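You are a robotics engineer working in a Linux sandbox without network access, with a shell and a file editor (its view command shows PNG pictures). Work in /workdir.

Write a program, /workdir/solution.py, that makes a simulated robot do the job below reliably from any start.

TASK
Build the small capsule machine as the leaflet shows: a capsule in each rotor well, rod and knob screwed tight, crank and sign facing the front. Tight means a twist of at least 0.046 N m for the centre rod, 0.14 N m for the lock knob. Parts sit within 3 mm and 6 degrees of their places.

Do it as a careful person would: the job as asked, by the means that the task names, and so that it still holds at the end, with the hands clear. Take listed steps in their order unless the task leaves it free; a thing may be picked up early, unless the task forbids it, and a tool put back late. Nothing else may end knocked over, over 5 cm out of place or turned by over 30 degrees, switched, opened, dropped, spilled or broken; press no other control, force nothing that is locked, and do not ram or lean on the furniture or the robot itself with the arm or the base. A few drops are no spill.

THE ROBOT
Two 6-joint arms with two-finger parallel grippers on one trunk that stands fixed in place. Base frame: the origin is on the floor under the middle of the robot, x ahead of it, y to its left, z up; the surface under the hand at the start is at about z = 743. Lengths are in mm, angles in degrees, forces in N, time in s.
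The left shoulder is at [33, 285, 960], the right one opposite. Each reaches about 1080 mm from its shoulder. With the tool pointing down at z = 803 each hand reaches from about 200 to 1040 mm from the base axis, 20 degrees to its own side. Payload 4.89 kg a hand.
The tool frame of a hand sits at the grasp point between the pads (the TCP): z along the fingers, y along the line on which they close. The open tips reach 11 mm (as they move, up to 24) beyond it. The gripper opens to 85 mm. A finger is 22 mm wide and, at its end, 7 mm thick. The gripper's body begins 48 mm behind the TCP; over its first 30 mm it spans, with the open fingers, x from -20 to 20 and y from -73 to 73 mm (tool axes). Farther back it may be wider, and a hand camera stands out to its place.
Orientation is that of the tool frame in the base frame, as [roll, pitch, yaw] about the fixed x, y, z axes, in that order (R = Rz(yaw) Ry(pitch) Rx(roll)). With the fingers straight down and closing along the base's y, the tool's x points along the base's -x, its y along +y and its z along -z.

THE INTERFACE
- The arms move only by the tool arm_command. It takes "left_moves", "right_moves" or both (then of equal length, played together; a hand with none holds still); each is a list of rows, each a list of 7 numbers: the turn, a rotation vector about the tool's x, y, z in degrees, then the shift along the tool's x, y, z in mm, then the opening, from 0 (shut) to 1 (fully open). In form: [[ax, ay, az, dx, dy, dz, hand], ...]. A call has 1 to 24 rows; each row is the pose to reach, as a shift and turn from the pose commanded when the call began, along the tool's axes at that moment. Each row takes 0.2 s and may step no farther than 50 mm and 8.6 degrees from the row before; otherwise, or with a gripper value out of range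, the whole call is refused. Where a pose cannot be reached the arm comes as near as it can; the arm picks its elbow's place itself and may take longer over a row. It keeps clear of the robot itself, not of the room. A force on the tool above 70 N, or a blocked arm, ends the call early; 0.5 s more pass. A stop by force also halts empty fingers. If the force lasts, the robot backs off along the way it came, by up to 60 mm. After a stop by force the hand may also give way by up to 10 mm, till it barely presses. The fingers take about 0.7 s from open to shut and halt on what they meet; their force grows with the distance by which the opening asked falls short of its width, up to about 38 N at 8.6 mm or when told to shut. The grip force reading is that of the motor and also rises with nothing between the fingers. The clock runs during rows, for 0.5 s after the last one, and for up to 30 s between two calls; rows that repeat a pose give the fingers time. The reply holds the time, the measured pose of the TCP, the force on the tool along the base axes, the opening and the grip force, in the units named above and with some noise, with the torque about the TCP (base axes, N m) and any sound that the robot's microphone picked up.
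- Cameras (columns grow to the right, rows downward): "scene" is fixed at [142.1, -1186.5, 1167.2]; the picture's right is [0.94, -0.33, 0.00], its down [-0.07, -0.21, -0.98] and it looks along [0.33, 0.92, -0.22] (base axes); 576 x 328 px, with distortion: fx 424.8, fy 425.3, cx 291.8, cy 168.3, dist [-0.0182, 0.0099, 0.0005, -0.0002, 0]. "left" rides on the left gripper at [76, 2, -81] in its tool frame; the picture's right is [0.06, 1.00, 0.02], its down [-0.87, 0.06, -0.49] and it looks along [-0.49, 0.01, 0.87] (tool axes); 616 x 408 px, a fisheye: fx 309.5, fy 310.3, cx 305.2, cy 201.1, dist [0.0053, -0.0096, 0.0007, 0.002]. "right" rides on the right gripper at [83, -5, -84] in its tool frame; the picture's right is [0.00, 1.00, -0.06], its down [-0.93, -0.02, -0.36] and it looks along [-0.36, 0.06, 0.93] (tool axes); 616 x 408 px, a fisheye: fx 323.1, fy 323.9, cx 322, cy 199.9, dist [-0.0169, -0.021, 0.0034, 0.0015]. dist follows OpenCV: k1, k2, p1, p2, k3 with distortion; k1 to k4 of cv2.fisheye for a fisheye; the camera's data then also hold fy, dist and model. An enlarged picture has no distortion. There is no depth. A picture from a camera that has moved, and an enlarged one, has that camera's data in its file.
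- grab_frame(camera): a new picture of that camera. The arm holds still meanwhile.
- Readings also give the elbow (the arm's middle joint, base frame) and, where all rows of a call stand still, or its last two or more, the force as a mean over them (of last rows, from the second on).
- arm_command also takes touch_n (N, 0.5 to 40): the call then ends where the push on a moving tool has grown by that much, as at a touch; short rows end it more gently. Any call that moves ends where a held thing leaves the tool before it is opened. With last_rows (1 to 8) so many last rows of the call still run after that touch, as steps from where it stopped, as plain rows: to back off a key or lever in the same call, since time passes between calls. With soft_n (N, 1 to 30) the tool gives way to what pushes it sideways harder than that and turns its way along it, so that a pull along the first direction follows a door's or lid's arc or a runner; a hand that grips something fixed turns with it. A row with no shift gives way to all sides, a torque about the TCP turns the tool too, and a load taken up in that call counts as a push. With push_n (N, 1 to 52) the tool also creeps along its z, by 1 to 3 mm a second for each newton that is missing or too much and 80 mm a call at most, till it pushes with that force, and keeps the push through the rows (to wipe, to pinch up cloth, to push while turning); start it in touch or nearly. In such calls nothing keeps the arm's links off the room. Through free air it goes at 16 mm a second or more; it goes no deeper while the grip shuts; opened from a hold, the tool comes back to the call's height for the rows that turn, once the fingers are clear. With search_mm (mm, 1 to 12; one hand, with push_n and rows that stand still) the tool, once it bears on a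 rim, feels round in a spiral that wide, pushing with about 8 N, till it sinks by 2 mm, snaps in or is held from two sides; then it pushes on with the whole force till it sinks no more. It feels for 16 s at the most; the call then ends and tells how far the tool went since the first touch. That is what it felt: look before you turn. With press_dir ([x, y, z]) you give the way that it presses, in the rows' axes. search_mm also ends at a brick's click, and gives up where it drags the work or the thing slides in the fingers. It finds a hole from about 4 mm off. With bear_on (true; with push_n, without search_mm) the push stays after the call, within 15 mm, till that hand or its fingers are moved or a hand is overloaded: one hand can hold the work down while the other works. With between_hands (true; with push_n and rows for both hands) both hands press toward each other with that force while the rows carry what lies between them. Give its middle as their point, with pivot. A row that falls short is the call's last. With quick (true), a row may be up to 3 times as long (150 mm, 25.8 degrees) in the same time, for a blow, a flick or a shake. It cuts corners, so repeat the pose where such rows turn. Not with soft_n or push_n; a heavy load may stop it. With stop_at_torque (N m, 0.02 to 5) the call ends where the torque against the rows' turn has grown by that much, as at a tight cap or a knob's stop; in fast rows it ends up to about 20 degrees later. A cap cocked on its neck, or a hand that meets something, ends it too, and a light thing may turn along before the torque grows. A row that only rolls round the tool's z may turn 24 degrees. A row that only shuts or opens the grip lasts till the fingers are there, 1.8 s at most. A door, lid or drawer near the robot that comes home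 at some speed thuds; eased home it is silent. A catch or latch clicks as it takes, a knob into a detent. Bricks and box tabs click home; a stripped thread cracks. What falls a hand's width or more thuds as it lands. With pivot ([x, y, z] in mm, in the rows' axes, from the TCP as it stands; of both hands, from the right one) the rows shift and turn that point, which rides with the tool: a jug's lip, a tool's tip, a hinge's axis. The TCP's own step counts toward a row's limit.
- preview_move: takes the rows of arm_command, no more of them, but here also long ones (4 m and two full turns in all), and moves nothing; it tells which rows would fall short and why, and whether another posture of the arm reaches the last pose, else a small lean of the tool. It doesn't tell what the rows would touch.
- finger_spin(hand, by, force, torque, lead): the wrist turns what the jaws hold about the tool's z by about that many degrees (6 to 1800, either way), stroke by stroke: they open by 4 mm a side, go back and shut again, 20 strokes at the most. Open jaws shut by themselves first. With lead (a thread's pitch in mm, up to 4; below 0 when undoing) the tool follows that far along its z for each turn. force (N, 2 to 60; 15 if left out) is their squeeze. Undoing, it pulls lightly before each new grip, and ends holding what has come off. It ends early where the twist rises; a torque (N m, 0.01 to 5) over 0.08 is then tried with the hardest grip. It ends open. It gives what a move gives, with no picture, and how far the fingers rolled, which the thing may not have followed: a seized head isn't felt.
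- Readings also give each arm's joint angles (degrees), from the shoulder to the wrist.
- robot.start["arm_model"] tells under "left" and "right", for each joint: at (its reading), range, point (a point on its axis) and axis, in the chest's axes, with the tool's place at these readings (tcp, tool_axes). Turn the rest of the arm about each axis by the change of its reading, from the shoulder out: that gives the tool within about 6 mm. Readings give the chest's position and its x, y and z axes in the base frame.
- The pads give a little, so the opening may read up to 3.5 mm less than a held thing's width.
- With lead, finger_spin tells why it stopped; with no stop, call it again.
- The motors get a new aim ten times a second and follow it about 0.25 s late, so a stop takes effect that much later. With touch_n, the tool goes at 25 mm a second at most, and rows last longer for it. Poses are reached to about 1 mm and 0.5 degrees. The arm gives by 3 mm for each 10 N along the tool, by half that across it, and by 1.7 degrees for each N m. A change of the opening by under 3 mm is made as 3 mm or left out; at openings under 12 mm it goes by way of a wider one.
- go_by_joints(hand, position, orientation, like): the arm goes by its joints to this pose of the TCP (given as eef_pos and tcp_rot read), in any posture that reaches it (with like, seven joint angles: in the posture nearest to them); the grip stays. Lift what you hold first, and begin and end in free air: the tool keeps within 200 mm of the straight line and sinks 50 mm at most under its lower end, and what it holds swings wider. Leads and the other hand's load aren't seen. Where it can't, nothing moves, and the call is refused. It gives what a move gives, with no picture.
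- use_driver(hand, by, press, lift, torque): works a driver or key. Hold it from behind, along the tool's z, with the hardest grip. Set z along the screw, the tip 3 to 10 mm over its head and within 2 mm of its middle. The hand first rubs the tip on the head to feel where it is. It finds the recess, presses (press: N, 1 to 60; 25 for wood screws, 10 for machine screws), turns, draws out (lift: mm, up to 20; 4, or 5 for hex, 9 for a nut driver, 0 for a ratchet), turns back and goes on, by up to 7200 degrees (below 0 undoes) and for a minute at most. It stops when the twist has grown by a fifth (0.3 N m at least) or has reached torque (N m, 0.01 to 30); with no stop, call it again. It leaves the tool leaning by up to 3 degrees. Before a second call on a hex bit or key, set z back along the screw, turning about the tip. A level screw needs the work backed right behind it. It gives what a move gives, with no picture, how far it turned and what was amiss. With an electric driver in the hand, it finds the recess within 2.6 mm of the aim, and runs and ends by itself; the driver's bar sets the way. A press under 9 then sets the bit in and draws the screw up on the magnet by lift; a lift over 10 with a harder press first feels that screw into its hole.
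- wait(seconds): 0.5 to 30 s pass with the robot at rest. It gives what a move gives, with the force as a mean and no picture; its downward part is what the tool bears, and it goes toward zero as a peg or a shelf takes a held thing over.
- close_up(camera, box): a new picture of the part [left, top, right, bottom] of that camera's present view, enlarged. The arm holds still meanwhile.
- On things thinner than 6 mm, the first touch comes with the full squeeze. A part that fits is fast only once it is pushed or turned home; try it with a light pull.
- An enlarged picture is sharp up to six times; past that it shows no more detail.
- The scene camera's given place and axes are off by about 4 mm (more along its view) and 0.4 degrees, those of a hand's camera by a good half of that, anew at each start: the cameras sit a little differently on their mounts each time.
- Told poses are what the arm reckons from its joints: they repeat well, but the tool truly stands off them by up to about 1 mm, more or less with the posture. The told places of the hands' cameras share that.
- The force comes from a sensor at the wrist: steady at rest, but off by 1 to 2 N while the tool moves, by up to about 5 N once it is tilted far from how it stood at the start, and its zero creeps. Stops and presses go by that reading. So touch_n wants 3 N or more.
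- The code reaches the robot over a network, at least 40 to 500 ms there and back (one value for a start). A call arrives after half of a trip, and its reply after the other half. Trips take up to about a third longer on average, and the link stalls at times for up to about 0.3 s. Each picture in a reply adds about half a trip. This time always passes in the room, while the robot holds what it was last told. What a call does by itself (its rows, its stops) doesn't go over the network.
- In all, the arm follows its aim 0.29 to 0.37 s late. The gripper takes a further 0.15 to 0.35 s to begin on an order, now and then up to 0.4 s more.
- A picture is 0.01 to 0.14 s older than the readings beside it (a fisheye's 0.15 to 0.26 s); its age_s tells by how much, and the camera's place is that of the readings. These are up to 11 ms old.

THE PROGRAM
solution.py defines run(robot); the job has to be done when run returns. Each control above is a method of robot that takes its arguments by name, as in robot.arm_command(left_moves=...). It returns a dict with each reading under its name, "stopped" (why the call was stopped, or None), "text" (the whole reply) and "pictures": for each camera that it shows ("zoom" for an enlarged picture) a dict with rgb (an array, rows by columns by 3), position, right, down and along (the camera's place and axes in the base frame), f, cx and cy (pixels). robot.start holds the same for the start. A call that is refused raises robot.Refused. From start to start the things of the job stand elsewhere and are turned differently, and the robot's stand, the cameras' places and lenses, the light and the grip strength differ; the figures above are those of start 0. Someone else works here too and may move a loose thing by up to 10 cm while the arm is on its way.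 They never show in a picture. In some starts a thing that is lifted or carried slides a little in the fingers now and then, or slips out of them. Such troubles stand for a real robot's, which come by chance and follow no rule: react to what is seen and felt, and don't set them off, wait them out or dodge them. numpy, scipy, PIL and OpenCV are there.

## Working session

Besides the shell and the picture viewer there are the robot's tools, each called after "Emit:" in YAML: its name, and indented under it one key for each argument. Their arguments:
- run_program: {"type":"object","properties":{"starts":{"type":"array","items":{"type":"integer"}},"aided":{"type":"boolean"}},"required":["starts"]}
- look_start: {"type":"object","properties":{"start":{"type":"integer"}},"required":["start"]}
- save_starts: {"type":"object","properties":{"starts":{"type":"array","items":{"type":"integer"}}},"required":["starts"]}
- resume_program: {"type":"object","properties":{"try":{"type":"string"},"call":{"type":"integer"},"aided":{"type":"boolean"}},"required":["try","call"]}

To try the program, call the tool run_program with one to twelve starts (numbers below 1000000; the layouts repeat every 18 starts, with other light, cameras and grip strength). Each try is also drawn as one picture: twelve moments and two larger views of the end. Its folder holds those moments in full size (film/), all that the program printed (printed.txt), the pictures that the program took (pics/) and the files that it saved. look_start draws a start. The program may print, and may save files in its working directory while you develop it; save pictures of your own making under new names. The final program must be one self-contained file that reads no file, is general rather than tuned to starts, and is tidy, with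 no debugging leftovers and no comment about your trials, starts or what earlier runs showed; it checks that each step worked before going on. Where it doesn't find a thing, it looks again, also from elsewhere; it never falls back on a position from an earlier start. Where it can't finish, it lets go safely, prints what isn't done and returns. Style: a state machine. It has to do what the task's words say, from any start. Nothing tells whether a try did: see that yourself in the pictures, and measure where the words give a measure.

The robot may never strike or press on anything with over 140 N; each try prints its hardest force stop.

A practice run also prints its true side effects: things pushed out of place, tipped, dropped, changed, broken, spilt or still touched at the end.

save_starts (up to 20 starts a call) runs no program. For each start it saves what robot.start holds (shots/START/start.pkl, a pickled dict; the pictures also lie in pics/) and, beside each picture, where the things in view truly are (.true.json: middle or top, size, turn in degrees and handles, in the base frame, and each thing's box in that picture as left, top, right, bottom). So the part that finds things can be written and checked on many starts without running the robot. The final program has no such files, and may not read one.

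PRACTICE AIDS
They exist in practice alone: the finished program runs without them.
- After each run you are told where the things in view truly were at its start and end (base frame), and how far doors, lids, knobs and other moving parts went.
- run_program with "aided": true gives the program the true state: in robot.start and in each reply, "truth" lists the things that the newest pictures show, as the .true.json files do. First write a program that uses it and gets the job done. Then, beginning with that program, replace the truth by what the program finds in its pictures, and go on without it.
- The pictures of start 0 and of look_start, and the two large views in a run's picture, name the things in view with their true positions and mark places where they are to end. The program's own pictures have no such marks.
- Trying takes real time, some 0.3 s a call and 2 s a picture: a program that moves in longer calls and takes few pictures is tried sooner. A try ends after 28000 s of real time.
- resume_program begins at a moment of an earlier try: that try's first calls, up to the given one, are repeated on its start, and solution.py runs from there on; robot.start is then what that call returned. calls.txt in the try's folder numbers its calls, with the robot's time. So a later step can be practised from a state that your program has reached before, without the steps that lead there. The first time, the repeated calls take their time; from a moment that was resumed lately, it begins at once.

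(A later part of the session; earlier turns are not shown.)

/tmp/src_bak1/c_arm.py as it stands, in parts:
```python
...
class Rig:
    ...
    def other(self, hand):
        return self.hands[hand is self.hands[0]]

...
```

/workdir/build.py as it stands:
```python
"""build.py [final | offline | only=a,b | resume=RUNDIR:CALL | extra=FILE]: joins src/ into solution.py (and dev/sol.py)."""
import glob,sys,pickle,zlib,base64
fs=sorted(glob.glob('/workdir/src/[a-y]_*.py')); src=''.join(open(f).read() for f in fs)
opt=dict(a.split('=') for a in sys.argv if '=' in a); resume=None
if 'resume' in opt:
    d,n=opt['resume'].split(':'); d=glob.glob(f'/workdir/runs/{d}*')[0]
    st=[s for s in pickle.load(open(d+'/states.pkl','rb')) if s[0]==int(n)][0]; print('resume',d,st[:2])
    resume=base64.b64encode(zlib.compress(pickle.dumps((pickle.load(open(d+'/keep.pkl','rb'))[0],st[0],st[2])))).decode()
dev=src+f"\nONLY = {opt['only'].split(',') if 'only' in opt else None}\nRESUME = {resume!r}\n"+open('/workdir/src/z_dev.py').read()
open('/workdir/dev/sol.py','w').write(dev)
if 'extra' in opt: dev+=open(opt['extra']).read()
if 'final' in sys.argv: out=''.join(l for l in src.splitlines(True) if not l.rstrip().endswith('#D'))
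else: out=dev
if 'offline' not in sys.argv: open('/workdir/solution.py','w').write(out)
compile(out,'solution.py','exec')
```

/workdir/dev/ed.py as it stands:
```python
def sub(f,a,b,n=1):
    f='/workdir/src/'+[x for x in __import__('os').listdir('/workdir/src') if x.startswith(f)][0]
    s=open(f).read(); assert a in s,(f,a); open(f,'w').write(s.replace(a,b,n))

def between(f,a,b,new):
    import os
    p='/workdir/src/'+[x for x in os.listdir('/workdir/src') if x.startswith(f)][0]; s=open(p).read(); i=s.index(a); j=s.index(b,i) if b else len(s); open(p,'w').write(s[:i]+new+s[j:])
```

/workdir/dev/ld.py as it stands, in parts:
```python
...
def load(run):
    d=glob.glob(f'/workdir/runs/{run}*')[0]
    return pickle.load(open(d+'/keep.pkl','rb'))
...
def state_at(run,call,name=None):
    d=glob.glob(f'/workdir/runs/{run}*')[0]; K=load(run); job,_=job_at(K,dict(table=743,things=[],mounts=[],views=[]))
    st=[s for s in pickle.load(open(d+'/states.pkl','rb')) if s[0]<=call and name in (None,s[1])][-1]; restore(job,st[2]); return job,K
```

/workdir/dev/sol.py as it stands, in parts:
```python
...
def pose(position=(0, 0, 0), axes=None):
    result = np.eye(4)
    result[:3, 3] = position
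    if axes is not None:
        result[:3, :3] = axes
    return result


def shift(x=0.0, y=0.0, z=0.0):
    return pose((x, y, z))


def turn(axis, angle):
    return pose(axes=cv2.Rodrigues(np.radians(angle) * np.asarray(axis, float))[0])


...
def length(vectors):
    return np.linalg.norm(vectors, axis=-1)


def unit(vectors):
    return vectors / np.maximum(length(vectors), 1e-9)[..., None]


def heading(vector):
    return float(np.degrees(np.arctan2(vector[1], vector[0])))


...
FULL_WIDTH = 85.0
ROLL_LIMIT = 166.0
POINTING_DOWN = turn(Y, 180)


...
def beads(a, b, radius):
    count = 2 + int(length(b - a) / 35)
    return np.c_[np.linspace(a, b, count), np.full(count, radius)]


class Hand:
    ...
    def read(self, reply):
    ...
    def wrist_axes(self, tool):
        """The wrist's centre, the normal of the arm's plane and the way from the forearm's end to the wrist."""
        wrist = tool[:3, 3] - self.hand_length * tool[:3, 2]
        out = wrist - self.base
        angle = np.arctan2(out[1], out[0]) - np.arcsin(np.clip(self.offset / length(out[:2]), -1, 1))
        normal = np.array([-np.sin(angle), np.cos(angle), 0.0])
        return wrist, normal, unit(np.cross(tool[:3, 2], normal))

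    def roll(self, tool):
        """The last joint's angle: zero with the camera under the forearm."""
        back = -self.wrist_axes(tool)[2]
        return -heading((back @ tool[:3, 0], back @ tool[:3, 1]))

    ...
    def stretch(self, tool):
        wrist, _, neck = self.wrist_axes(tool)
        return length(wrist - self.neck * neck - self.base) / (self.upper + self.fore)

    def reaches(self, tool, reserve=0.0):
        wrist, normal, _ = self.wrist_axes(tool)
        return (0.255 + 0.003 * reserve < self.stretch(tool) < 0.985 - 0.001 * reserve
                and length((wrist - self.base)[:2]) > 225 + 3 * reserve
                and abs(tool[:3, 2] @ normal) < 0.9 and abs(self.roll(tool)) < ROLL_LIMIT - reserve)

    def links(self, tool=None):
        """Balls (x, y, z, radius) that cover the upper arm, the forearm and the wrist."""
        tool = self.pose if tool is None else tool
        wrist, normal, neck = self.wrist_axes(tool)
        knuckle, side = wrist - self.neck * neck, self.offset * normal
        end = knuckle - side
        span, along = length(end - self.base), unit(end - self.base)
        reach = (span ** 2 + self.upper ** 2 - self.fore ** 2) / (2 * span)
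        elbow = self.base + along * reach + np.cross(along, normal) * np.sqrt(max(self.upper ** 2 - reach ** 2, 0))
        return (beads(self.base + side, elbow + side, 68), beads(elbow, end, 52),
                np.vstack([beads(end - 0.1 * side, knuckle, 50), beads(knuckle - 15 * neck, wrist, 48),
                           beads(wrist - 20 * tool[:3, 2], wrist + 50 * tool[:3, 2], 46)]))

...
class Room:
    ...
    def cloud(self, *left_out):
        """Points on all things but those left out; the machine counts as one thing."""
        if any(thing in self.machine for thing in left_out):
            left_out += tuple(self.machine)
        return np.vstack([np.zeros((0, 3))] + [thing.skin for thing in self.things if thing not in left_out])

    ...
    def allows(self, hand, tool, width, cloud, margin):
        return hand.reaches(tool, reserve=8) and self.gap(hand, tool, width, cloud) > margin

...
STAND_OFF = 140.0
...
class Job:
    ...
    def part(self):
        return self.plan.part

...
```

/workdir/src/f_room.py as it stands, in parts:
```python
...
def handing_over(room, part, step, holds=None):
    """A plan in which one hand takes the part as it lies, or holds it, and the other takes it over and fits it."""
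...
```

```bash
cd /workdir && grep -v "find \|things\|level" runs/030_start112/log.txt | cut -c1-150 | awk '{$2="";$3="";print}' | head -40
```

```text
462   -- TURN_OVER sign
462   -- CARRY sign
465   > arm_command (right hand out of reach, approached as far as the arm can: row 8 (row 8: joint 4 at its end (1 is at the shoulder);
465   TROUBLE the right hand did not arrive: out of reach
465   -- RECOVER sign
466   > arm_command (right hand out of reach, approached as far as the arm can: row 3 (row 3: joint 4 at its end (1 is at the shoulder);
467   > arm_command (right hand out of reach, approached as far as the arm can: row 3 (row 3: joint 4 at its end (1 is at the shoulder);
468   > arm_command (right hand out of reach, approached as far as the arm can: row 3 (row 3: joint 4 at its end (1 is at the shoulder);
469   > arm_command (right hand out of reach, approached as far as the arm can: row 3 (row 3: joint 4 at its end (1 is at the shoulder);
470   > arm_command (right hand out of reach, approached as far as the arm can: row 3 (row 3: joint 4 at its end (1 is at the shoulder);
471   > arm_command (heard: thud)
472   > arm_command (right hand out of reach, approached as far as the arm can: row 1 (row 1: joint 4 at its end (1 is at the shoulder);
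472   -- SURVEY sign
489   housing 0.569 ([764.31 -196.18 745.50] -38.9 0.938)
489   -- INVENTORY sign
495   -- PLAN sign
495   plan sign left over 4.0 74.3 [0.00 0.00 0.00]
495   -- APPROACH sign
500   hover (0.734 0.257 0.512 0.251 0.486 0.251 0.484 0.247 0.061 0.017 0.047 0.015) 0.826 [0.74 -0.23 0.04 0.00 -0.03 0.00]
500   -- GRIP sign
503   > arm_command (stopped in row 11 (left hand): touch)
509   grip 56.1 56.3 [0.02 0.25 -1.66] [0.30 0.50 7.80]
510   -- CARRY sign
511   -- HAND_OVER sign
515   in hand 0.408 [-0.41 -0.34 0.82 0.55 -0.08 -0.21]
515   offered [0.62 0.03 0.10 -0.00 0.00 0.00]
515   -- GRIP sign
518   grip 2.7 2.8 [0.66 -0.20 0.01] [2.50 -2.10 -1.00]
521   -- CARRY sign
523   -- ALIGN sign
526   machine (0.917 0.721) [-0.19 1.44 -1.34 -0.20] [-2.05 1.55 -0.63]
526   in hand 0.500 [-0.34 0.83 -0.29 0.52 -1.20 -0.16]
526   head 0.525 0.326 [0.00 1.00 0.00]
529   machine (0.947 0.708) [-0.03 0.10 -1.28 -0.09] [-1.95 1.11 -0.65]
529   in hand 0.517 [1.00 -0.07 -0.27 0.22 0.26 -0.05]
529   -- INSERT sign
530   > arm_command (stopped in row 5 (right hand): touch)
530   insert 9.4 [-0.59 0.23 9.40] [1.10 -0.90 0.30]
531   pushed 9.4 [-0.39 0.43 9.39 -0.10 0.19 -0.17] [0.90 -1.50 6.50]
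532   > arm_command (the right tool went since the first touch: [0.0, -0.2, -8.7] stopped in row 2 (right hand): it sank and bears again
```

```bash
cd /workdir/dev && python3 - <<'E'
from ld import *
job,K=state_at('030_start112',465,'RECOVER'); m=K[0]['start']['arm_model']['right']; print(m['at'],m['range'])
def j4(h,tool):
    wrist,normal,neck=h.wrist_axes(tool); L=h.links(tool)[1]; fore=unit(L[-1,:3]-L[0,:3])
    return heading((fore@neck,np.cross(fore,neck)@normal)), heading((fore@np.cross(normal,Z),-fore[2])), heading((neck@np.cross(normal,Z),-neck[2]))
h=job.rig.hands[1]; print('limit',j4(h,h.pose),h.pose[:3,2])
s=K[0]['start']; h.read(s); print('start',j4(h,h.pose),s['right_joint angles'])
import os
v=[]
for run in sorted(os.listdir('../runs')):
    if run[:3] in('023','028'):
        for e in load(run)[1:]:
            for w in e['views']:
                for hh,(p,_) in zip(job.rig.hands,w['hands']): v.append(j4(hh,p))
v=np.array(v); print(v.min(0),v.max(0))
E
```

```text
[-3.45, 9.3, 0.0, 97.15, 106.38, 89.96, -3.43] [[-170.0, 170.0], [-95.0, 112.0], [0.0, 0.0], [2.0, 164.0], [-66.0, 273.0], [-170.0, 170.0], [-175.0, 175.0]]
limit (177.20119127620364, 57.39221058535507, -125.4065981384413) [0.46 0.77 0.44]
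start (-16.31369182435449, 16.4135136117179, 0.09982178736340593) [-3.4, 9.3, 0.0, 97.1, 106.4, 90.0, -3.4]
[-179.94  -14.66 -118.71] [46.77 87.73 53.9 ]
```

```bash
cd /workdir/dev && python3 - <<'E'
from ed import *
between('c_','    def reaches(self','        return (beads(self.base','''    def forearm(self, tool):
        """The elbow and the forearm's other end."""
        wrist, normal, neck = self.wrist_axes(tool)
        end = wrist - self.neck * neck - self.offset * normal
        span, along = length(end - self.base), unit(end - self.base)
        reach = (span ** 2 + self.upper ** 2 - self.fore ** 2) / (2 * span)
        return self.base + along * reach + np.cross(along, normal) * np.sqrt(max(self.upper ** 2 - reach ** 2, 0)), end

    def reaches(self, tool, reserve=0.0):
        wrist, normal, neck = self.wrist_axes(tool)
        if not (0.255 + 0.003 * reserve < self.stretch(tool) < 0.985 - 0.001 * reserve
                and length((wrist - self.base)[:2]) > 225 + 3 * reserve
                and abs(tool[:3, 2] @ normal) < 0.9 and abs(self.roll(tool)) < ROLL_LIMIT - reserve):
            return False
        elbow, end = self.forearm(tool)
        bend = heading(((end - elbow) @ neck, np.cross(end - elbow, neck) @ normal))
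        return BEND_RANGE[0] + reserve < bend < BEND_RANGE[1]

    def links(self, tool=None):
        """Balls (x, y, z, radius) that cover the upper arm, the forearm and the wrist."""
        tool = self.pose if tool is None else tool
        (wrist, normal, neck), (elbow, end) = self.wrist_axes(tool), self.forearm(tool)
        knuckle, side = wrist - self.neck * neck, self.offset * normal
''')
sub('c_','ROLL_LIMIT = 166.0\n','ROLL_LIMIT = 166.0\nBEND_RANGE = (-172.0, 140.0)  # of the joint at the end of the forearm\n')
E
cd .. && python3 build.py resume=029_start112:462 && cd dev && python3 - <<'E'
from ld import *
import time
job,K=state_at('029_start112',462,'TURN_OVER'); room=job.room; held=job.plan
p=handing_over(room,job.part,job.step,[held]); print(p and (p.seat[:3,3].round(2), p.tool(p.seat)[:3,2], p.onward.tool(p.seat)[:3,2]))
for run,call in (('028_start110',197),('028_start110',251),('028_start110',419),('028_start110',561),('028_start112',123),('028_start112',432),('028_start121',447)):
    job,K=state_at(run,call,'APPROACH'); t=time.time(); p=handing_over(job.room,job.part,job.step); print(run,call,job.part.name,p and (p.seat[:3,3].round(), p.tool(p.seat)[:3,2], p.onward.tool(p.seat)[:3,2]),round(time.time()-t))
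E
```

```text
resume /workdir/runs/029_start112 (462, 'TURN_OVER')
None
028_start110 197 rod (array([ 611.,   -2., 1029.]), array([-0.28, -0.28, -0.92]), array([ 0.92,  0.21, -0.34])) 3
028_start110 251 rod (array([ 501.,   -1., 1027.]), array([ 0.5 , -0.5 , -0.71]), array([-0.5 ,  0.5 , -0.71])) 1
028_start110 419 hopper (array([537., -54., 987.]), array([-0.28, -0.28, -0.92]), array([ 0.66,  0.04, -0.75])) 2
028_start110 561 sign (array([ 501.,   -8., 1031.]), array([-0.5 , -0.5 , -0.71]), array([ 0.62,  0.37, -0.7 ])) 1
028_start112 123 rotor (array([ 493.,   23., 1223.]), array([-0.54, -0.54,  0.64]), array([ 0.54,  0.54, -0.64])) 4
028_start112 432 sign (array([ 509.,   -1., 1044.]), array([ 0.5 ,  0.5 , -0.71]), array([-0.37, -0.62, -0.7 ])) 1
028_start121 447 sign (array([ 497.,    3., 1028.]), array([ 0.5 , -0.5 , -0.71]), array([-0.5 ,  0.5 , -0.71])) 1
```

```bash
cd /workdir/dev && cat > t33.py <<'E'
from ld import *
import sol,time
def meet(room,plan,offers,height):
    if height>400: return None
    print('offers',len(offers),[o.grasp.cost for o in offers]); giver=plan.hand; across=unit((giver.other.base-giver.base)*(1,1,0)); n=collections.Counter(); cloud=room.cloud(plan.part)
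    for azimuth,dip,roll in itertools.product(range(-45,46,15),(-40,-20,0,22,45,67),range(0,360,30)):
        axes=turn(Z,heading(across)+azimuth)@turn(Y,dip-90)@POINTING_DOWN@turn(Z,roll)
        for offer in offers[:2]:
            along=offer.tool(axes@plan.hold)[:3,2]
            for ahead,h in itertools.product((400,500,600,700),(320,440,520)):
                at=shift(ahead,0,room.table+h)@axes@plan.hold
                if along[2]<0.7 and all(p.hand.reaches(p.tool(at)@shift(z=-STAND_OFF),reserve=22) for p in (plan,offer)) and all(room.allows(p.hand,p.tool(at)@shift(z=-back),p.opening,cloud,20) for p in (plan,offer) for back in (STAND_OFF,0)):
                    n[(dip,ahead,h,bool(along[2]<.36))]+=1
    print(sorted(n.items())); return True
sol.meeting=meet
job,K=state_at('029_start112',462,'TURN_OVER'); handing_over(job.room,job.part,job.step,[job.plan])
job,K=state_at('028_start112',123,'APPROACH'); handing_over(job.room,job.part,job.step)
E
python3 t33.py
```

```text
offers 1 [2.0]
[((-40, 400, 440, True), 3), ((-40, 400, 520, True), 2), ((-40, 500, 520, True), 3), ((45, 400, 440, False), 1), ((45, 400, 520, False), 1), ((45, 500, 440, False), 1), ((45, 500, 520, False), 1)]
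offers 6 [0.0, 0.0, 0.0, 0.0, 0.0, 0.0]
[((-40, 400, 440, True), 2), ((-40, 500, 440, True), 11), ((-40, 500, 520, True), 3), ((22, 600, 320, False), 3), ((22, 600, 440, False), 3)]
```

```bash
cd /workdir && ls && ls runs | tail -5 && wc -l src/*.py && grep -n "def meeting" -A60 src/g_job.py | head -200
```

```text
build.py
dev
pics
runs
shots
solution.py
src
start0
028_start118
028_start121
028_start123
029_start112
030_start112
   337 src/a_geom.py
   165 src/b_parts.py
   222 src/c_arm.py
   277 src/d_vision.py
   314 src/e_find.py
   430 src/f_room.py
   643 src/g_job.py
   100 src/z_dev.py
  2488 total
```

```bash
cd /workdir && cat src/a_geom.py src/b_parts.py
```

```text
"""Builds the capsule machine: plate, scoop, rotor, rod, four capsules, guard, hopper, cover, knob and sign.

The hand cameras survey the table, and shape models of the parts are laid on the pictures. For each part one hand
takes it and fits it by sight and touch while the other watches from the side; then the part is checked on its seat.
Job is the state machine that runs these steps, and looks again where one of them did not work.
"""
import collections
import contextlib
import copy
import enum
import functools
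import itertools
from dataclasses import dataclass, replace

import cv2
import numpy as np
from scipy.spatial import KDTree
from scipy.spatial.transform import Rotation

HANDS = ("left", "right")
X, Y, Z = np.eye(3)


# ---------------------------------------------------------------- poses (4 x 4, mm, degrees)

def pose(position=(0, 0, 0), axes=None):
    result = np.eye(4)
    result[:3, 3] = position
    if axes is not None:
        result[:3, :3] = axes
    return result


def shift(x=0.0, y=0.0, z=0.0):
    return pose((x, y, z))


def turn(axis, angle):
    return pose(axes=cv2.Rodrigues(np.radians(angle) * np.asarray(axis, float))[0])


def twist(six):
    """The pose of a shift (first three numbers) and a rotation vector (last three)."""
    return pose(six[:3]) @ turn(six[3:6], 1.0)


def rotation_vector(frame):
    return Rotation.from_matrix(frame[:3, :3]).as_rotvec(degrees=True)


def inverse(frame):
    axes = frame[:3, :3].T
    return pose(-axes @ frame[:3, 3], axes)


def carry(frame, points):
    return np.asarray(points, float) @ frame[:3, :3].T + frame[:3, 3]


def length(vectors):
    return np.linalg.norm(vectors, axis=-1)


def unit(vectors):
    return vectors / np.maximum(length(vectors), 1e-9)[..., None]


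def heading(vector):
    return float(np.degrees(np.arctan2(vector[1], vector[0])))


def wrap(angle):
    return (angle + 180.0) % 360.0 - 180.0


def apart(a, b):
    """The distance and the angle between two poses."""
    step = inverse(a) @ b
    return float(length(step[:3, 3])), float(length(rotation_vector(step)))


def blend(a, b, share):
    step = inverse(a) @ b
    return a @ twist(share * np.r_[step[:3, 3], rotation_vector(step)])


# ---------------------------------------------------------------- solids

EDGE_STEP = 2.0


def line_samples(a, b):
    count = max(2, int(length(b - a) / EDGE_STEP + 0.37))
    share = (np.arange(count)[:, None] + 0.75) / (count + 0.5)
    return a + share * (b - a), np.tile(unit(b - a), (count, 1))


def ring(count, first=X, second=Y):
    angles = np.linspace(0, 2 * np.pi, count, endpoint=False)
    return np.outer(np.cos(angles), first) + np.outer(np.sin(angles), second)


def slab_span(origin, direction, low, high):
    direction = np.where(np.abs(direction) < 1e-9, 1e-9, direction)
    a, b = (low - origin) / direction, (high - origin) / direction
    return np.minimum(a, b), np.maximum(a, b)


def round_span(origin, direction, radius):
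    a = np.maximum((direction ** 2).sum(-1), 1e-12)
    b = (origin * direction).sum(-1)
    gap = b * b - a * ((origin ** 2).sum(-1) - radius ** 2)
    root = np.sqrt(np.maximum(gap, 0))
    return np.where(gap > 0, (-b - root) / a, np.inf), np.where(gap > 0, (-b + root) / a, -np.inf)


class Solid:
    """A convex solid with convex holes. Its creases are rows of point, tangent and a face normal."""

    holes = ()

    def minus(self, *holes):
        self.holes = holes
        return self

    def creases(self):
        return np.zeros((0, 9))

    def outline(self, eye):
        return np.zeros((0, 6))


class Block(Solid):
    def __init__(self, xs, ys, zs):
        spans = [sorted(s) if np.ndim(s) else (-s / 2, s / 2) for s in (xs, ys, zs)]
        self.low, self.high = np.array(spans, float).T

    def distance(self, points):
        out = np.maximum(self.low - points, points - self.high)
        return length(np.maximum(out, 0)) + np.minimum(out.max(-1), 0)

    def span(self, origin, direction, grow):
        near, far = slab_span(origin, direction, self.low - grow, self.high + grow)
        return near.max(-1), far.min(-1)

    def skin(self, step):
        ticks = [np.linspace(a, b, 2 + int((b - a) / step)) for a, b in zip(self.low, self.high)]
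        points = np.stack(np.meshgrid(*ticks), -1).reshape(-1, 3)
        return points[self.distance(points) > -0.01]

    def creases(self):
        rows = []
        for axis, u, v in itertools.product(range(3), (self.low, self.high), (self.low, self.high)):
            i, j = (axis + 1) % 3, (axis + 2) % 3
            a, b = self.low.copy(), self.high.copy()
            a[i] = b[i] = u[i]
            a[j] = b[j] = v[j]
            points, tangents = line_samples(a, b)
            rows.append(np.c_[points, tangents, np.tile(np.eye(3)[i], (len(points), 1))])
        return np.vstack(rows)


class Disc(Solid):
    def __init__(self, diameter, ends, at=(0, 0, 0), axis=2):
        self.radius, self.ends = diameter / 2, sorted(ends)
        self.at, self.axis = np.array(at, float), np.eye(3)[axis]
        self.across = 1 - self.axis
        self.low = self.at + self.axis * self.ends[0] - self.across * self.radius
        self.high = self.at + self.axis * self.ends[1] + self.across * self.radius

    def distance(self, points):
        along = points @ self.axis
        out = np.stack([length((points - self.at) * self.across) - self.radius,
                        np.maximum(self.ends[0] - along, along - self.ends[1])], -1)
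        return length(np.maximum(out, 0)) + np.minimum(out.max(-1), 0)

    def span(self, origin, direction, grow):
        a = round_span((origin - self.at) * self.across, direction * self.across, self.radius + grow)
        b = slab_span(origin @ self.axis, direction @ self.axis, self.ends[0] - grow, self.ends[1] + grow)
        return np.maximum(a[0], b[0]), np.minimum(a[1], b[1])

    def spokes(self, count):
        return ring(int(count), np.roll(self.axis, 1), np.roll(self.axis, 2))

    def skin(self, step):
        rings = [(self.radius, h) for h in np.linspace(*self.ends, 2 + int(np.ptp(self.ends) / step))]
        rings += itertools.product(np.arange(step / 2, self.radius, step), self.ends)
        return np.vstack([self.at + self.axis * h + r * self.spokes(4 + 6 * r / step) for r, h in rings])

    def creases(self):
        out = self.spokes(max(24, 2 * np.pi * self.radius / EDGE_STEP))
        return np.vstack([np.c_[self.at + self.axis * end + self.radius * out, np.cross(self.axis, out), out]
                          for end in self.ends])

    def outline(self, eye):
        toward = (eye - self.at) * self.across
        ratio = self.radius / max(length(toward), 1e-6)
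        if ratio > 0.9 or self.ends[1] - self.ends[0] < 5:
            return np.zeros((0, 6))
        side = np.cross(self.axis, unit(toward)) * np.sqrt(1 - ratio ** 2)
        feet = [self.at + self.radius * (unit(toward) * ratio + sign * side) for sign in (-1, 1)]
        return np.vstack([np.hstack(line_samples(*(foot + self.axis * end for end in self.ends))) for foot in feet])


class Ball(Solid):
    def __init__(self, diameter, at):
        self.radius, self.at = diameter / 2, np.array(at, float)
        self.low, self.high = self.at - self.radius, self.at + self.radius

    def distance(self, points):
        return length(points - self.at) - self.radius

    def span(self, origin, direction, grow):
        return round_span(origin - self.at, direction, self.radius + grow)

    def skin(self, step):
        return self.at + self.radius * unit(Block(*[1.5 * self.radius] * 3).skin(step))

    def outline(self, eye):
        toward, ratio = unit(eye - self.at), min(0.9, self.radius / length(eye - self.at))
        side = unit(np.cross(toward, (1.0, 0.3, 0.01)))
        out = ring(48, side, np.cross(toward, side))
        return np.c_[self.at + self.radius * (toward * ratio + out * np.sqrt(1 - ratio ** 2)), np.cross(toward, out)]


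class Dome(Ball):
    """A low bulge that shows no edge."""

    outline = Solid.outline


class Shape:
    """A union of solids; it tells which of its edges a camera sees."""

    def __init__(self, *solids, clear=False):
        self.solids, self.clear = solids, clear
        self.low = np.min([s.low for s in solids], 0)
        self.high = np.max([s.high for s in solids], 0)
        self.middle = (self.low + self.high) / 2
        self.radius = length(self.high - self.low) / 2

    def skin(self):
        step = 6.0 if self.radius < 200 else 15.0
        points = np.vstack([piece.skin(step) for s in self.solids for piece in (s, *s.holes)])
        near = [self.distance(points + offset) < 0 for offset in itertools.product((-0.3, 0.3), repeat=3)]
        return points[np.any(near, 0) & ~np.all(near, 0)]

    def creases(self):
        rows = np.vstack([piece.creases() for s in self.solids for piece in (s, *s.holes)])
        points, first, second = rows[:, :3], rows[:, 6:], np.cross(rows[:, 3:6], rows[:, 6:])
        filled = sum(self.distance(points + a * first + b * second) < 0 for a in (-0.2, 0.2) for b in (-0.2, 0.2))
        return rows[filled % 2 == 1, :6]

    def distance(self, points):
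        return np.min([np.max([s.distance(points)] + [-h.distance(points) for h in s.holes], 0)
                       for s in self.solids], 0)

    def hides(self, points, eye):
        direction, reach = unit(eye - points), length(eye - points)
        hidden = np.zeros(len(points), bool)
        for solid in () if self.clear else self.solids:
            near, far = solid.span(points, direction, -0.1)
            near, far = np.maximum(near, 0), np.minimum(far, reach)
            met = far > near
            for hole in solid.holes if met.any() else ():
                a, b = hole.span(points, direction, 0.1)
                met &= (a > near) | (b < far)
            hidden |= met
        return hidden

    def all_edges(self, eye):
        return np.vstack([self.creases] + [s.outline(eye) for s in self.solids])

    def edges(self, eye):
        rows = self.all_edges(eye)
        return rows[~self.hides(rows[:, :3], eye)]


class Wireframe:
    """A shape's edges as a screen: it hides the points that show close to them."""

    def __init__(self, shape):
        self.shape, self.middle, self.radius = shape, shape.middle, shape.radius + 5

    def hides(self, points, eye):
        rays = KDTree(unit(self.shape.edges(eye)[:, :3] - eye))
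        return rays.query(unit(points - eye))[0] * length(points - eye) < 3.5


@dataclass(eq=False)
class Body:
    """A shape at a pose and a size in the base frame."""

    shape: Shape
    pose: np.ndarray
    scale: float = 1.0
    name: str = ""

    def moved(self, new_pose):
        return replace(self, pose=new_pose)

    def world(self, points):
        return carry(self.pose, np.asarray(points) * self.scale)

    def local(self, points):
        return carry(inverse(self.pose), points) / self.scale

    @property
    def middle(self):
        return self.world(self.shape.middle)

    @property
    def radius(self):
        return self.shape.radius * self.scale

    @property
    def tilt(self):
        return heading((self.pose[2, 2], self.pose[2, 1]))

    @property
    def bottom(self):
        return self.skin[:, 2].min()

    @property
    def skin(self):
        return self.world(self.shape.skin)

    def distance(self, points, limit=60.0):
        """The least distance to any of the points, up to the limit."""
        points = self.local(points)
        points = points[((points > self.shape.low - limit) & (points < self.shape.high + limit)).all(1)]
        return min(limit, self.shape.distance(points).min() * self.scale) if len(points) else limit

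    def hides(self, points, eye):
        return self.shape.hides(self.local(points), self.local(eye))


# ---------------------------------------------------------------- the kit
# Sizes are nominal: the kit's common scale is measured. In every part's frame z is up and -y is the front.

@dataclass(frozen=True, eq=False)
class Grasp:
    """The pose of the finger tips in a part's frame, the width between the pads and a cost."""

    tips: np.ndarray
    width: float
    cost: float

    def hold(self, scale):
        """The part's pose in the tool frame."""
        tips = pose(self.tips[:3, 3] * scale, self.tips[:3, :3])
        return shift(z=tip_reach(self.width * scale)) @ inverse(tips)


def pinches(centre, closing, width, depth, leans=(0,), turns=(0,), tilt=0, cost=0.0):
    """Grasps from above on a part that is tilted about its x, leaning about the closing line, repeated round its z."""
    grasps = []
    for lean, sign, angle in itertools.product(leans, (1, -1), turns):
        along, across = -(turn(closing, lean) @ turn(X, -tilt))[:3, 2], sign * closing
        tips = pose(np.array(centre) + along * depth, np.c_[np.cross(across, along), across, along])
        grasps.append(Grasp(turn(Z, angle) @ tips, width, cost + abs(lean) / 10))
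    return grasps


ROUND = range(0, 180, 30)
SQUARE = (0, 90, 180, 270)
DECK = 85.0
WELLS = 31.0 * ring(4)


def bored(diameter, ends, bore):
    return Disc(diameter, ends).minus(Disc(bore, ends))


SHAPES = {
    "housing": Shape(
        Block(116, 116, (DECK, 91)).minus(Block(107.1, 107.1, (DECK, 91))),
        Block(115, 115, (3, DECK)).minus(Block(58.4, (-57.5, -6), (6, 33))),
        Block(14, 14, (DECK, 101.2)), Disc(5.8, (101.2, 112)), Block(66, (-65.6, -57.5), (33, 36)),
        *[Block((28.8 * side, 33 * side), (-65.6, -57.5), (36, 78.5)) for side in (-1, 1)],
        *[Block((23 * side, 28.8 * side), (-65.6, -62.8), (36, 78.5)) for side in (-1, 1)]),
    "plate": Shape(Block(56, (-4, 0), (1.5, 52)), Disc(36, (-8, -4), (0, 0, 30), axis=1),
                   Block(32, (-21.5, -8), (26, 34))),
    "scoop": Shape(Block(56, 68, (0, 24)).minus(Block(50, 62, (3, 24)))),
    "rotor": Shape(Disc(98, (0, 12)).minus(Block(14.6, 14.6, (0, 12)), *[Disc(29.8, (0, 12), at) for at in WELLS]),
                   Disc(26, (12, 30)).minus(Block(14.6, 14.6, (12, 30)))),
    "rod": Shape(Disc(12, (0, 80.7)).minus(Disc(6.6, (0, 12))), Disc(5.6, (80.7, 92.7))),
    "capsule": Shape(Ball(28, (0, 0, 14))),
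    "guard": Shape(bored(47.7, (0, 4), 13), bored(21.9, (4, 20), 13)),
    "hopper": Shape(Block(106.1, 106.1, (0, 85.2)).minus(Block(100.1, 100.1, (0, 85.2))), clear=True),
    "cover": Shape(Block(112.2, 112.2, (6, 10)).minus(Disc(13, (6, 10))), bored(26, (10, 22), 13),
                   Block(99, 99, (0, 6)).minus(Block(93, 93, (0, 6))),
                   Block(68.2, (36.5, 47.5), (10, 20)).minus(Block(60.8, (40.1, 43.9), (10, 20)))),
    "knob": Shape(Disc(29, (0, 18.5)).minus(Disc(6.6, (0, 10))), Dome(8, (0, 0, 17))),
    "sign": Shape(Block(60, 3.1, (0, 50))),
    "sign holder": Shape(Block(170, 60, (0, 16)).minus(Block((9, 71), 4.5, (4, 16)), Block((-71, -9), 4.5, (4, 16)))),
    "capsule holder": Shape(Block(205, 50, (0, 16))),
    "leaflet": Shape(Block(430, 4, (0, 305))),
}

# How many there are of each loose thing, the easiest to find first.
KIT = {"cover": 1, "rotor": 1, "scoop": 1, "guard": 1, "capsule holder": 1, "sign holder": 1, "capsule": 4, "knob": 1,
       "hopper": 1, "plate": 1, "sign": 1, "rod": 1}


@dataclass(frozen=True)
class Colour:
    """A range of hues and strengths of View.tint."""

    hue: float
    leeway: float
    least: float
    most: float


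TEAL, WHITE, PINK = Colour(178, 25, 35, 200), Colour(0, 180, 0, 14), Colour(20, 35, 30, 200)
COLOURS = {"housing": TEAL, "cover": TEAL, "knob": WHITE, "scoop": Colour(-52, 25, 55, 200),
           "rotor": Colour(-84, 14, 50, 200), "guard": Colour(68, 25, 30, 200), "capsule": Colour(-130, 35, 15, 70)}

# The turns at which a part has much the same outline, and the small shapes and coloured patches that tell them apart.
LOOK_ALIKE = {"housing": SQUARE, "cover": SQUARE, "plate": SQUARE, "scoop": (0, 90), "sign": SQUARE,
              "rod": (0, 180)}
TELLTALES = {"rod": [Shape(Disc(12, (0, 12))), Shape(Disc(5.6, (80.7, 92.7)))], "knob": [Shape(Disc(6.6, (0, 0.5)))]}
PATCHES = {"housing": [(Block((24 * side, 32 * side), (-66, -65.8), (38, 77)), WHITE) for side in (-1, 1)]
           + [(Block((29.5 * side, 32.5 * side), (-65, -59), (78.6, 78.8)), WHITE) for side in (-1, 1)],
           "cover": [(Block(62, (37.5, 46.5), (20.1, 20.3)), WHITE)],
           "sign": [(Block(50, (-1.9, -1.7), (30, 47)), PINK), (Block(50, (-1.9, -1.7), (2, 8)), WHITE),
                    (Block(50, (1.7, 1.9), (5, 45)), WHITE)]}

# How parts lie on the table, as tilts about their x: the usual one first, and those that look alike in pairs.
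EITHER_FACE = (0, 180)
TILTS = {"plate": [(53, 134), (90,), (-90,)], "scoop": [EITHER_FACE], "rotor": [EITHER_FACE], "rod": [(90,), (0,)],
         "guard": [EITHER_FACE, (129,)], "hopper": [(0,), (90,)], "cover": [EITHER_FACE],
         "knob": [EITHER_FACE, (90,)], "sign": [(90, -90), (0,)]}

# The level tops on which a part may land, and the places of parts in their holders.
TOPS = {"capsule holder": 16, "sign holder": 16, "housing": DECK, "rotor": 12, "cover": 10}
HOLDERS = {"capsule": ("capsule holder", [(way * x, 0, 8) for x in (44, 6, -32, -70) for way in (1, -1)]),
           "rod": ("capsule holder", [(-82, 0, 4), (82, 0, 4)]), "sign": ("sign holder", [(-42, 0, 4), (42, 0, 4)])}

ASLANT = (-20, 20)
GRASPS = {
    "housing": pinches((0, 0, 95), X, 14, 6, turns=(0, 90)),
    "plate": [*pinches((0, -4, 43), Y, 8, 6), *pinches((0, -2, 44), X, 56, 7, (0, -15, -30, -53, -75), cost=2),
              *pinches((0, -2, 13), X, 56, 6, (0, -22, -44), tilt=90, cost=6),
              *pinches((0, -17, 30), X, 32, 7, tilt=-90, cost=6),
              *pinches((0, -17, 30), Z, 8, 4, (0, *ASLANT), tilt=-90, cost=9)],
    "scoop": [*pinches((0, -25, 16), X, 56, 6, (20, 30), (0, 180)), *pinches((0, 0, 16), X, 56, 8, cost=4),
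              *pinches((0, 0, 16), Y, 68, 8, (0, *ASLANT), cost=4),
              *pinches((0, 16, 6), X, 56, 5, (0, *ASLANT), (0, 180), tilt=180)],
    "rotor": [*pinches((0, 0, 23), X, 26, 8, turns=ROUND), *pinches((0, 0, 24), X, 26, 6, ASLANT, ROUND),
              *pinches((45, 0, 5), X, 8.5, 4, turns=SQUARE, tilt=180)],
    "rod": [*pinches((0, 0, 64), X, 12, 12, turns=ROUND),
            *[grasp for z in (18, 40, 70) for depth, leans in ((5.5, (0,)), (2, ASLANT), (-2, (-40, 40)))
              for grasp in pinches((0, 0, z), X, 12, depth, leans, tilt=90, cost=z / 5)]],
    "capsule": [*pinches((0, 0, 14), X, 28, 4.5, turns=range(0, 180, 15)),
                *pinches((0, 0, 14), X, 28, 4.5, (*ASLANT, -40, 40), ROUND)],
    "guard": [*pinches((0, 0, 15), X, 22, 6, turns=ROUND), *pinches((0, 0, 15), X, 22, 5, ASLANT, ROUND),
              *pinches((0, 0, 2), X, 47.7, 5, turns=ROUND, tilt=180),
              *pinches((0, 0, 2), X, 47.7, 5, (0, *ASLANT), tilt=129)],
    "hopper": [*pinches((0, 51.55, 73), Y, 3, 13, (0, *ASLANT, -40, 40), SQUARE),
               *pinches((0, 51.55, 12), Y, 3, 13, (-40, 40), SQUARE, tilt=180)],
    "cover": [*pinches((0, 0, 17), X, 26, 5, turns=ROUND), *pinches((0, 0, 19), X, 26, 3.5, ASLANT, ROUND),
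              *pinches((0, 48, 3), Y, 3, 1.9, turns=SQUARE, tilt=180)],
    "knob": [*pinches((0, 0, 11), X, 29, 7, turns=ROUND), *pinches((0, 0, 12), X, 29, 6, ASLANT, ROUND),
             *pinches((0, 0, 4), X, 29, 4, turns=ROUND, tilt=180),
             *pinches((0, 0, 2), X, 29, 6, (0, *ASLANT), tilt=90)],
    "sign": [*pinches((0, 0, 42), Y, 3, 9, (0, *ASLANT)),
             *[grasp for tilt in (90, -90) for off in (0, 11, -11, 22, -22) for depth in (1.0, 5.0)
               for grasp in pinches((0, 0, 14 + off / 2), X, 60, depth, tilt=tilt, cost=5 - depth + abs(off) / 10)
               + pinches((off * 0.8, 0, 25), Z, 50, depth, tilt=tilt, cost=7 - depth + abs(off) / 10)]],
}


@dataclass(frozen=True)
class Step:
    """One part of the leaflet: its seat on the part under it, and its way there (offsets from the seat)."""

    part: str
    base: str
    seats: tuple
    turns: tuple
    way: tuple
    spare: float = 0.0  # how far short of the way's end the fingers may let go
    torque: float = 0.0  # the least twist that counts as tight, N m


ANY_TURN = tuple(range(0, 360, 15))
STEPS = (
    Step("plate", "housing", ((0, -58.3, 36),), (0,), ((0, -1.5, 65), (0, -1.5, 47), (0, 0, 44), (0, 0, 20)), spare=8),
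    Step("scoop", "housing", ((0, -41.2, 6),), (0, 180), ((0, -86, 5), (0, -56, 1.3), (0, -8, 1.3)), spare=10),
    Step("rotor", "housing", ((0, 0, DECK),), SQUARE, ((0, 0, 38), (0, 0, 22), (0, 0, 0))),
    Step("rod", "housing", ((0, 0, 103),), ANY_TURN, ((0, 0, 22), (0, 0, 15), (0, 0, 5)), torque=0.046),
    *[Step("capsule", "rotor", tuple(WELLS), ANY_TURN, ((0, 0, 40), (0, 0, 20), (0, 0, 4)), spare=4)] * 4,
    Step("guard", "housing", ((0, 0, 115),), ANY_TURN, ((0, 0, 92), (0, 0, 85), (0, 0, 3)), spare=6),
    Step("hopper", "housing", ((0, 0, DECK),), SQUARE, ((0, 0, 125), (0, 0, 16), (0, 0, 9), (0, 0, 0))),
    Step("cover", "hopper", ((0, 0, 79.2),), (0,), ((0, 0, 42), (0, 0, 30), (0, 0, 0))),
    Step("knob", "housing", ((0, 0, 186.5),), ANY_TURN, ((0, 0, 21), (0, 0, 14), (0, 0, 5)), torque=0.14),
    Step("sign", "cover", ((0, 42, 10),), (0,), ((0, 0, 22), (0, 0, 13), (0, 0, 0))),
)
```

```bash
cd /workdir && cat src/c_arm.py
```

```text
# ---------------------------------------------------------------- the arms

FULL_WIDTH = 85.0
ROLL_LIMIT = 166.0
BEND_RANGE = (-172.0, 140.0)  # of the joint at the end of the forearm
POINTING_DOWN = turn(Y, 180)


def tip_reach(width):
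    """How far the finger tips stand beyond the TCP at an opening."""
    return min(23.8, np.sqrt(57.0 ** 2 - (width / 2 - 5) ** 2) - 32.0)


@functools.lru_cache(maxsize=None)
def hand_shape(width, lens):
    """The gripper with its camera and brackets, in the tool frame."""
    half, tip, (x, y, z) = width / 2, tip_reach(width), lens
    solids = [Block(40, 140, (-95, -48)), Disc(76, (-200, -95)), Block((-58, -30), 40, (-120, -82)),
              Block((x - 14, x + 25), (y - 20, y + 20), (z - 35, z - 1)), Block((36, x), 16, (-125, z - 12))]
    for side in (-1, 1):
        for across, inner, outer, back, front in ((22, half, half + 8, 38, 0), (16, half + 8, half + 14, 38, 5),
                                                  (36, half, half + 34, 58, 38),
                                                  (38, min(half, 9), half / 2 + 54, 76, 58)):
            solids.append(Block(across, (side * inner, side * outer), (tip - back, tip - front)))
    return Shape(*solids)


def beads(a, b, radius):
    count = 2 + int(length(b - a) / 35)
    return np.c_[np.linspace(a, b, count), np.full(count, radius)]


class Hand:
    """One arm: its readings, the pose it was last sent to, its reach and the room it takes up."""

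    def __init__(self, name, start, picture):
        self.name, self.other = name, None
        self.load, self.hold, self.least_width = None, np.eye(4), 0.0
        self.read(start)
        self.rest()
        self.opening = self.width
        self.lens = Lens(picture)
        self.told_mount = inverse(self.pose) @ camera_pose(picture)
        self.mount_error = np.eye(4)

        model, chest = start["arm_model"][name], pose(start["chest position"], np.array(start["chest axes"]).T)
        points, axes = carry(chest, model["point"]), np.array(model["axis"]) @ chest[:3, :3].T
        tool = chest @ pose(model["tcp"], np.array(model["tool_axes"]).T)
        self.base = points[0]
        self.hand_length = (tool[:3, 3] - points[5]) @ tool[:3, 2]
        wrist = tool[:3, 3] - self.hand_length * tool[:3, 2]
        self.offset = (wrist - self.base) @ axes[1]
        self.upper, self.fore, self.neck = (length(np.cross(b - a, axes[1])) for a, b in
                                            ((points[1], points[3]), (points[3], points[4]), (points[4], wrist)))

    def read(self, reply):
        axes = Rotation.from_euler("xyz", reply[self.name + "_tcp_rot"], degrees=True).as_matrix()
        self.pose = pose(reply[self.name + "_eef_pos"], axes)
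        self.width = float(np.clip(reply[self.name + "_gripper_width"], 0, FULL_WIDTH))
        self.force = np.array(reply[self.name + "_ft_force"])
        self.torque = np.array(reply[self.name + "_ft_torque"])
        if self.load is not None:
            self.load.pose = self.pose @ self.hold

    def take(self, load, hold):
        self.load, self.hold, self.least_width = load, hold, max(1.0, self.width - 3.5)

    def rest(self):
        """The robot has chosen the commanded pose itself: it is about where the tool stands."""
        self.aim, self.arrivals = self.pose, 1

    def arrive(self, goal):
        """The joints stop a little off their aim, now this way and now that: the mean tells the aim."""
        self.arrivals = 1 if apart(goal, self.pose)[0] > 1.5 else min(self.arrivals + 1, 6)
        self.aim = blend(goal, self.pose, 1 / self.arrivals) if length(self.force) < 8 else goal

    @property
    def mount(self):
        return self.told_mount @ self.mount_error

    def body(self, tool=None, width=None):
        shape = hand_shape(round(self.width if width is None else width), tuple(np.round(self.told_mount[:3, 3])))
        return Body(shape, self.pose if tool is None else tool)

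    def wrist_axes(self, tool):
        """The wrist's centre, the normal of the arm's plane and the way from the forearm's end to the wrist."""
        wrist = tool[:3, 3] - self.hand_length * tool[:3, 2]
        out = wrist - self.base
        angle = np.arctan2(out[1], out[0]) - np.arcsin(np.clip(self.offset / length(out[:2]), -1, 1))
        normal = np.array([-np.sin(angle), np.cos(angle), 0.0])
        return wrist, normal, unit(np.cross(tool[:3, 2], normal))

    def roll(self, tool):
        """The last joint's angle: zero with the camera under the forearm."""
        back = -self.wrist_axes(tool)[2]
        return -heading((back @ tool[:3, 0], back @ tool[:3, 1]))

    def rolled(self, tool, roll):
        return tool @ turn(Z, roll - self.roll(tool))

    def stretch(self, tool):
        wrist, _, neck = self.wrist_axes(tool)
        return length(wrist - self.neck * neck - self.base) / (self.upper + self.fore)

    def forearm(self, tool):
        """The elbow and the forearm's other end."""
        wrist, normal, neck = self.wrist_axes(tool)
        end = wrist - self.neck * neck - self.offset * normal
        span, along = length(end - self.base), unit(end - self.base)
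        reach = (span ** 2 + self.upper ** 2 - self.fore ** 2) / (2 * span)
        return self.base + along * reach + np.cross(along, normal) * np.sqrt(max(self.upper ** 2 - reach ** 2, 0)), end

    def reaches(self, tool, reserve=0.0):
        wrist, normal, neck = self.wrist_axes(tool)
        if not (0.255 + 0.003 * reserve < self.stretch(tool) < 0.985 - 0.001 * reserve
                and length((wrist - self.base)[:2]) > 225 + 3 * reserve
                and abs(tool[:3, 2] @ normal) < 0.9 and abs(self.roll(tool)) < ROLL_LIMIT - reserve):
            return False
        elbow, end = self.forearm(tool)
        bend = heading(((end - elbow) @ neck, np.cross(end - elbow, neck) @ normal))
        return BEND_RANGE[0] + reserve < bend < BEND_RANGE[1]

    def links(self, tool=None):
        """Balls (x, y, z, radius) that cover the upper arm, the forearm and the wrist."""
        tool = self.pose if tool is None else tool
        (wrist, normal, neck), (elbow, end) = self.wrist_axes(tool), self.forearm(tool)
        knuckle, side = wrist - self.neck * neck, self.offset * normal
        return (beads(self.base + side, elbow + side, 68), beads(elbow, end, 52),
                np.vstack([beads(end - 0.1 * side, knuckle, 50), beads(knuckle - 15 * neck, wrist, 48),
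                           beads(wrist - 20 * tool[:3, 2], wrist + 50 * tool[:3, 2], 46)]))

    def looking(self, target, distance, azimuth, dip):
        """The tool pose at which the camera looks at the target along an azimuth, dipping below the level."""
        slant = np.degrees(np.arctan2(-self.mount[0, 2], self.mount[2, 2]))
        tool = turn(Z, azimuth) @ turn(Y, dip + slant - 90) @ POINTING_DOWN
        camera = tool @ self.mount
        return pose(target - distance * camera[:3, 2] - camera[:3, 3]) @ tool

    def path(self, start, goal, step=45.0, turn_step=8.0):
        """Poses along a straight line, rolling the way round that the last joint allows."""
        tilt = np.cross(start[:3, 2], goal[:3, 2])
        angle = np.degrees(np.arctan2(length(tilt), start[:3, 2] @ goal[:3, 2]))
        rolls = self.roll(start), self.roll(goal)
        count = 1
        while True:
            poses = [self.rolled(pose(start[:3, 3] + share * (goal[:3, 3] - start[:3, 3]),
                                      (turn(unit(tilt), share * angle) @ start)[:3, :3]),
                                 rolls[0] + share * (rolls[1] - rolls[0]))
                     for share in np.arange(1, count + 1) / count]
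            worst = np.max([apart(a, b) for a, b in zip([start] + poses, poses)] / np.array([step, turn_step]))
            worst = max(worst, abs(rolls[1] - rolls[0]) / count / 90)
            if worst <= 1 or count > 200:
                return poses
            count = int(np.ceil(count * worst))


class Trouble(Exception):
    """A step cannot go on as planned."""


class Rig:
    """The robot's controls, in terms of poses in the base frame."""

    def __init__(self, robot):
        self.robot = robot
        self.hands = [Hand(name, robot.start, robot.start["pictures"][name]) for name in HANDS]
        self.hands[1].other, self.hands[0].other = self.hands

    def call(self, control, **arguments):
        try:
            reply = getattr(self.robot, control)(**arguments)
        except self.robot.Refused as refusal:
            raise Trouble(f"{control} was refused: {refusal}") from refusal
        for hand in self.hands:
            if hand.name + "_eef_pos" in reply:
                hand.read(reply)
        return reply

    def follow(self, hand, poses, **options):
        """Play the poses as rows; the result is why the robot stopped early, or None."""
        for first in range(0, len(poses), 24):
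            steps = [inverse(hand.aim) @ goal for goal in poses[first:first + 24]]
            rows = [[*map(float, (*rotation_vector(s), *s[:3, 3], hand.opening / FULL_WIDTH))] for s in steps]
            reply = self.call("arm_command", **{hand.name + "_moves": rows}, **options)
            if hand.load is not None and hand.width < hand.least_width:
                lost, hand.load = hand.load, None
                hand.rest()
                raise Trouble(f"the {lost.name} slipped out of the fingers")
            if reply["stopped"] or "push_n" in options:
                hand.rest()
                return reply["stopped"]
            hand.aim = hand.aim @ steps[-1]
        hand.arrive(poses[-1])
        return None

    def slide(self, hand, *goals, step=40.0, settle=2, **options):
        starts = (hand.aim, *goals)
        poses = [p for a, b in zip(starts, goals) for p in hand.path(a, b, step)]
        return self.follow(hand, poses + [goals[-1]] * settle, **options)

    def feel(self, hand, *goals, step=4.0, force=4.0):
        """Move slowly, and stop at a touch."""
        return self.slide(hand, *goals, step=step, settle=1, touch_n=force)

    def set_jaws(self, hand, width):
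        hand.opening = float(np.clip(width, 0, FULL_WIDTH))
        self.follow(hand, [hand.aim])

    def frame(self, hand):
        picture = self.call("grab_frame", camera=hand.name)["pictures"][hand.name]
        return View(picture, hand, self.hands)

    def close_up(self, hand, centre, radius):
        """An enlarged picture of a ball of space."""
        whole = hand.lens
        local = carry(inverse(hand.pose @ hand.mount), centre)
        half = float(np.clip(whole.f[0] * np.arctan2(radius, length(local)), whole.size[0] / 12, 200))
        u, v = np.clip(whole.pixels(local), half, whole.size - half)
        box = [int(u - half), int(v - half), int(u + half), int(v + half)]
        return View(self.call("close_up", camera=hand.name, box=box)["pictures"]["zoom"], hand, self.hands)
```

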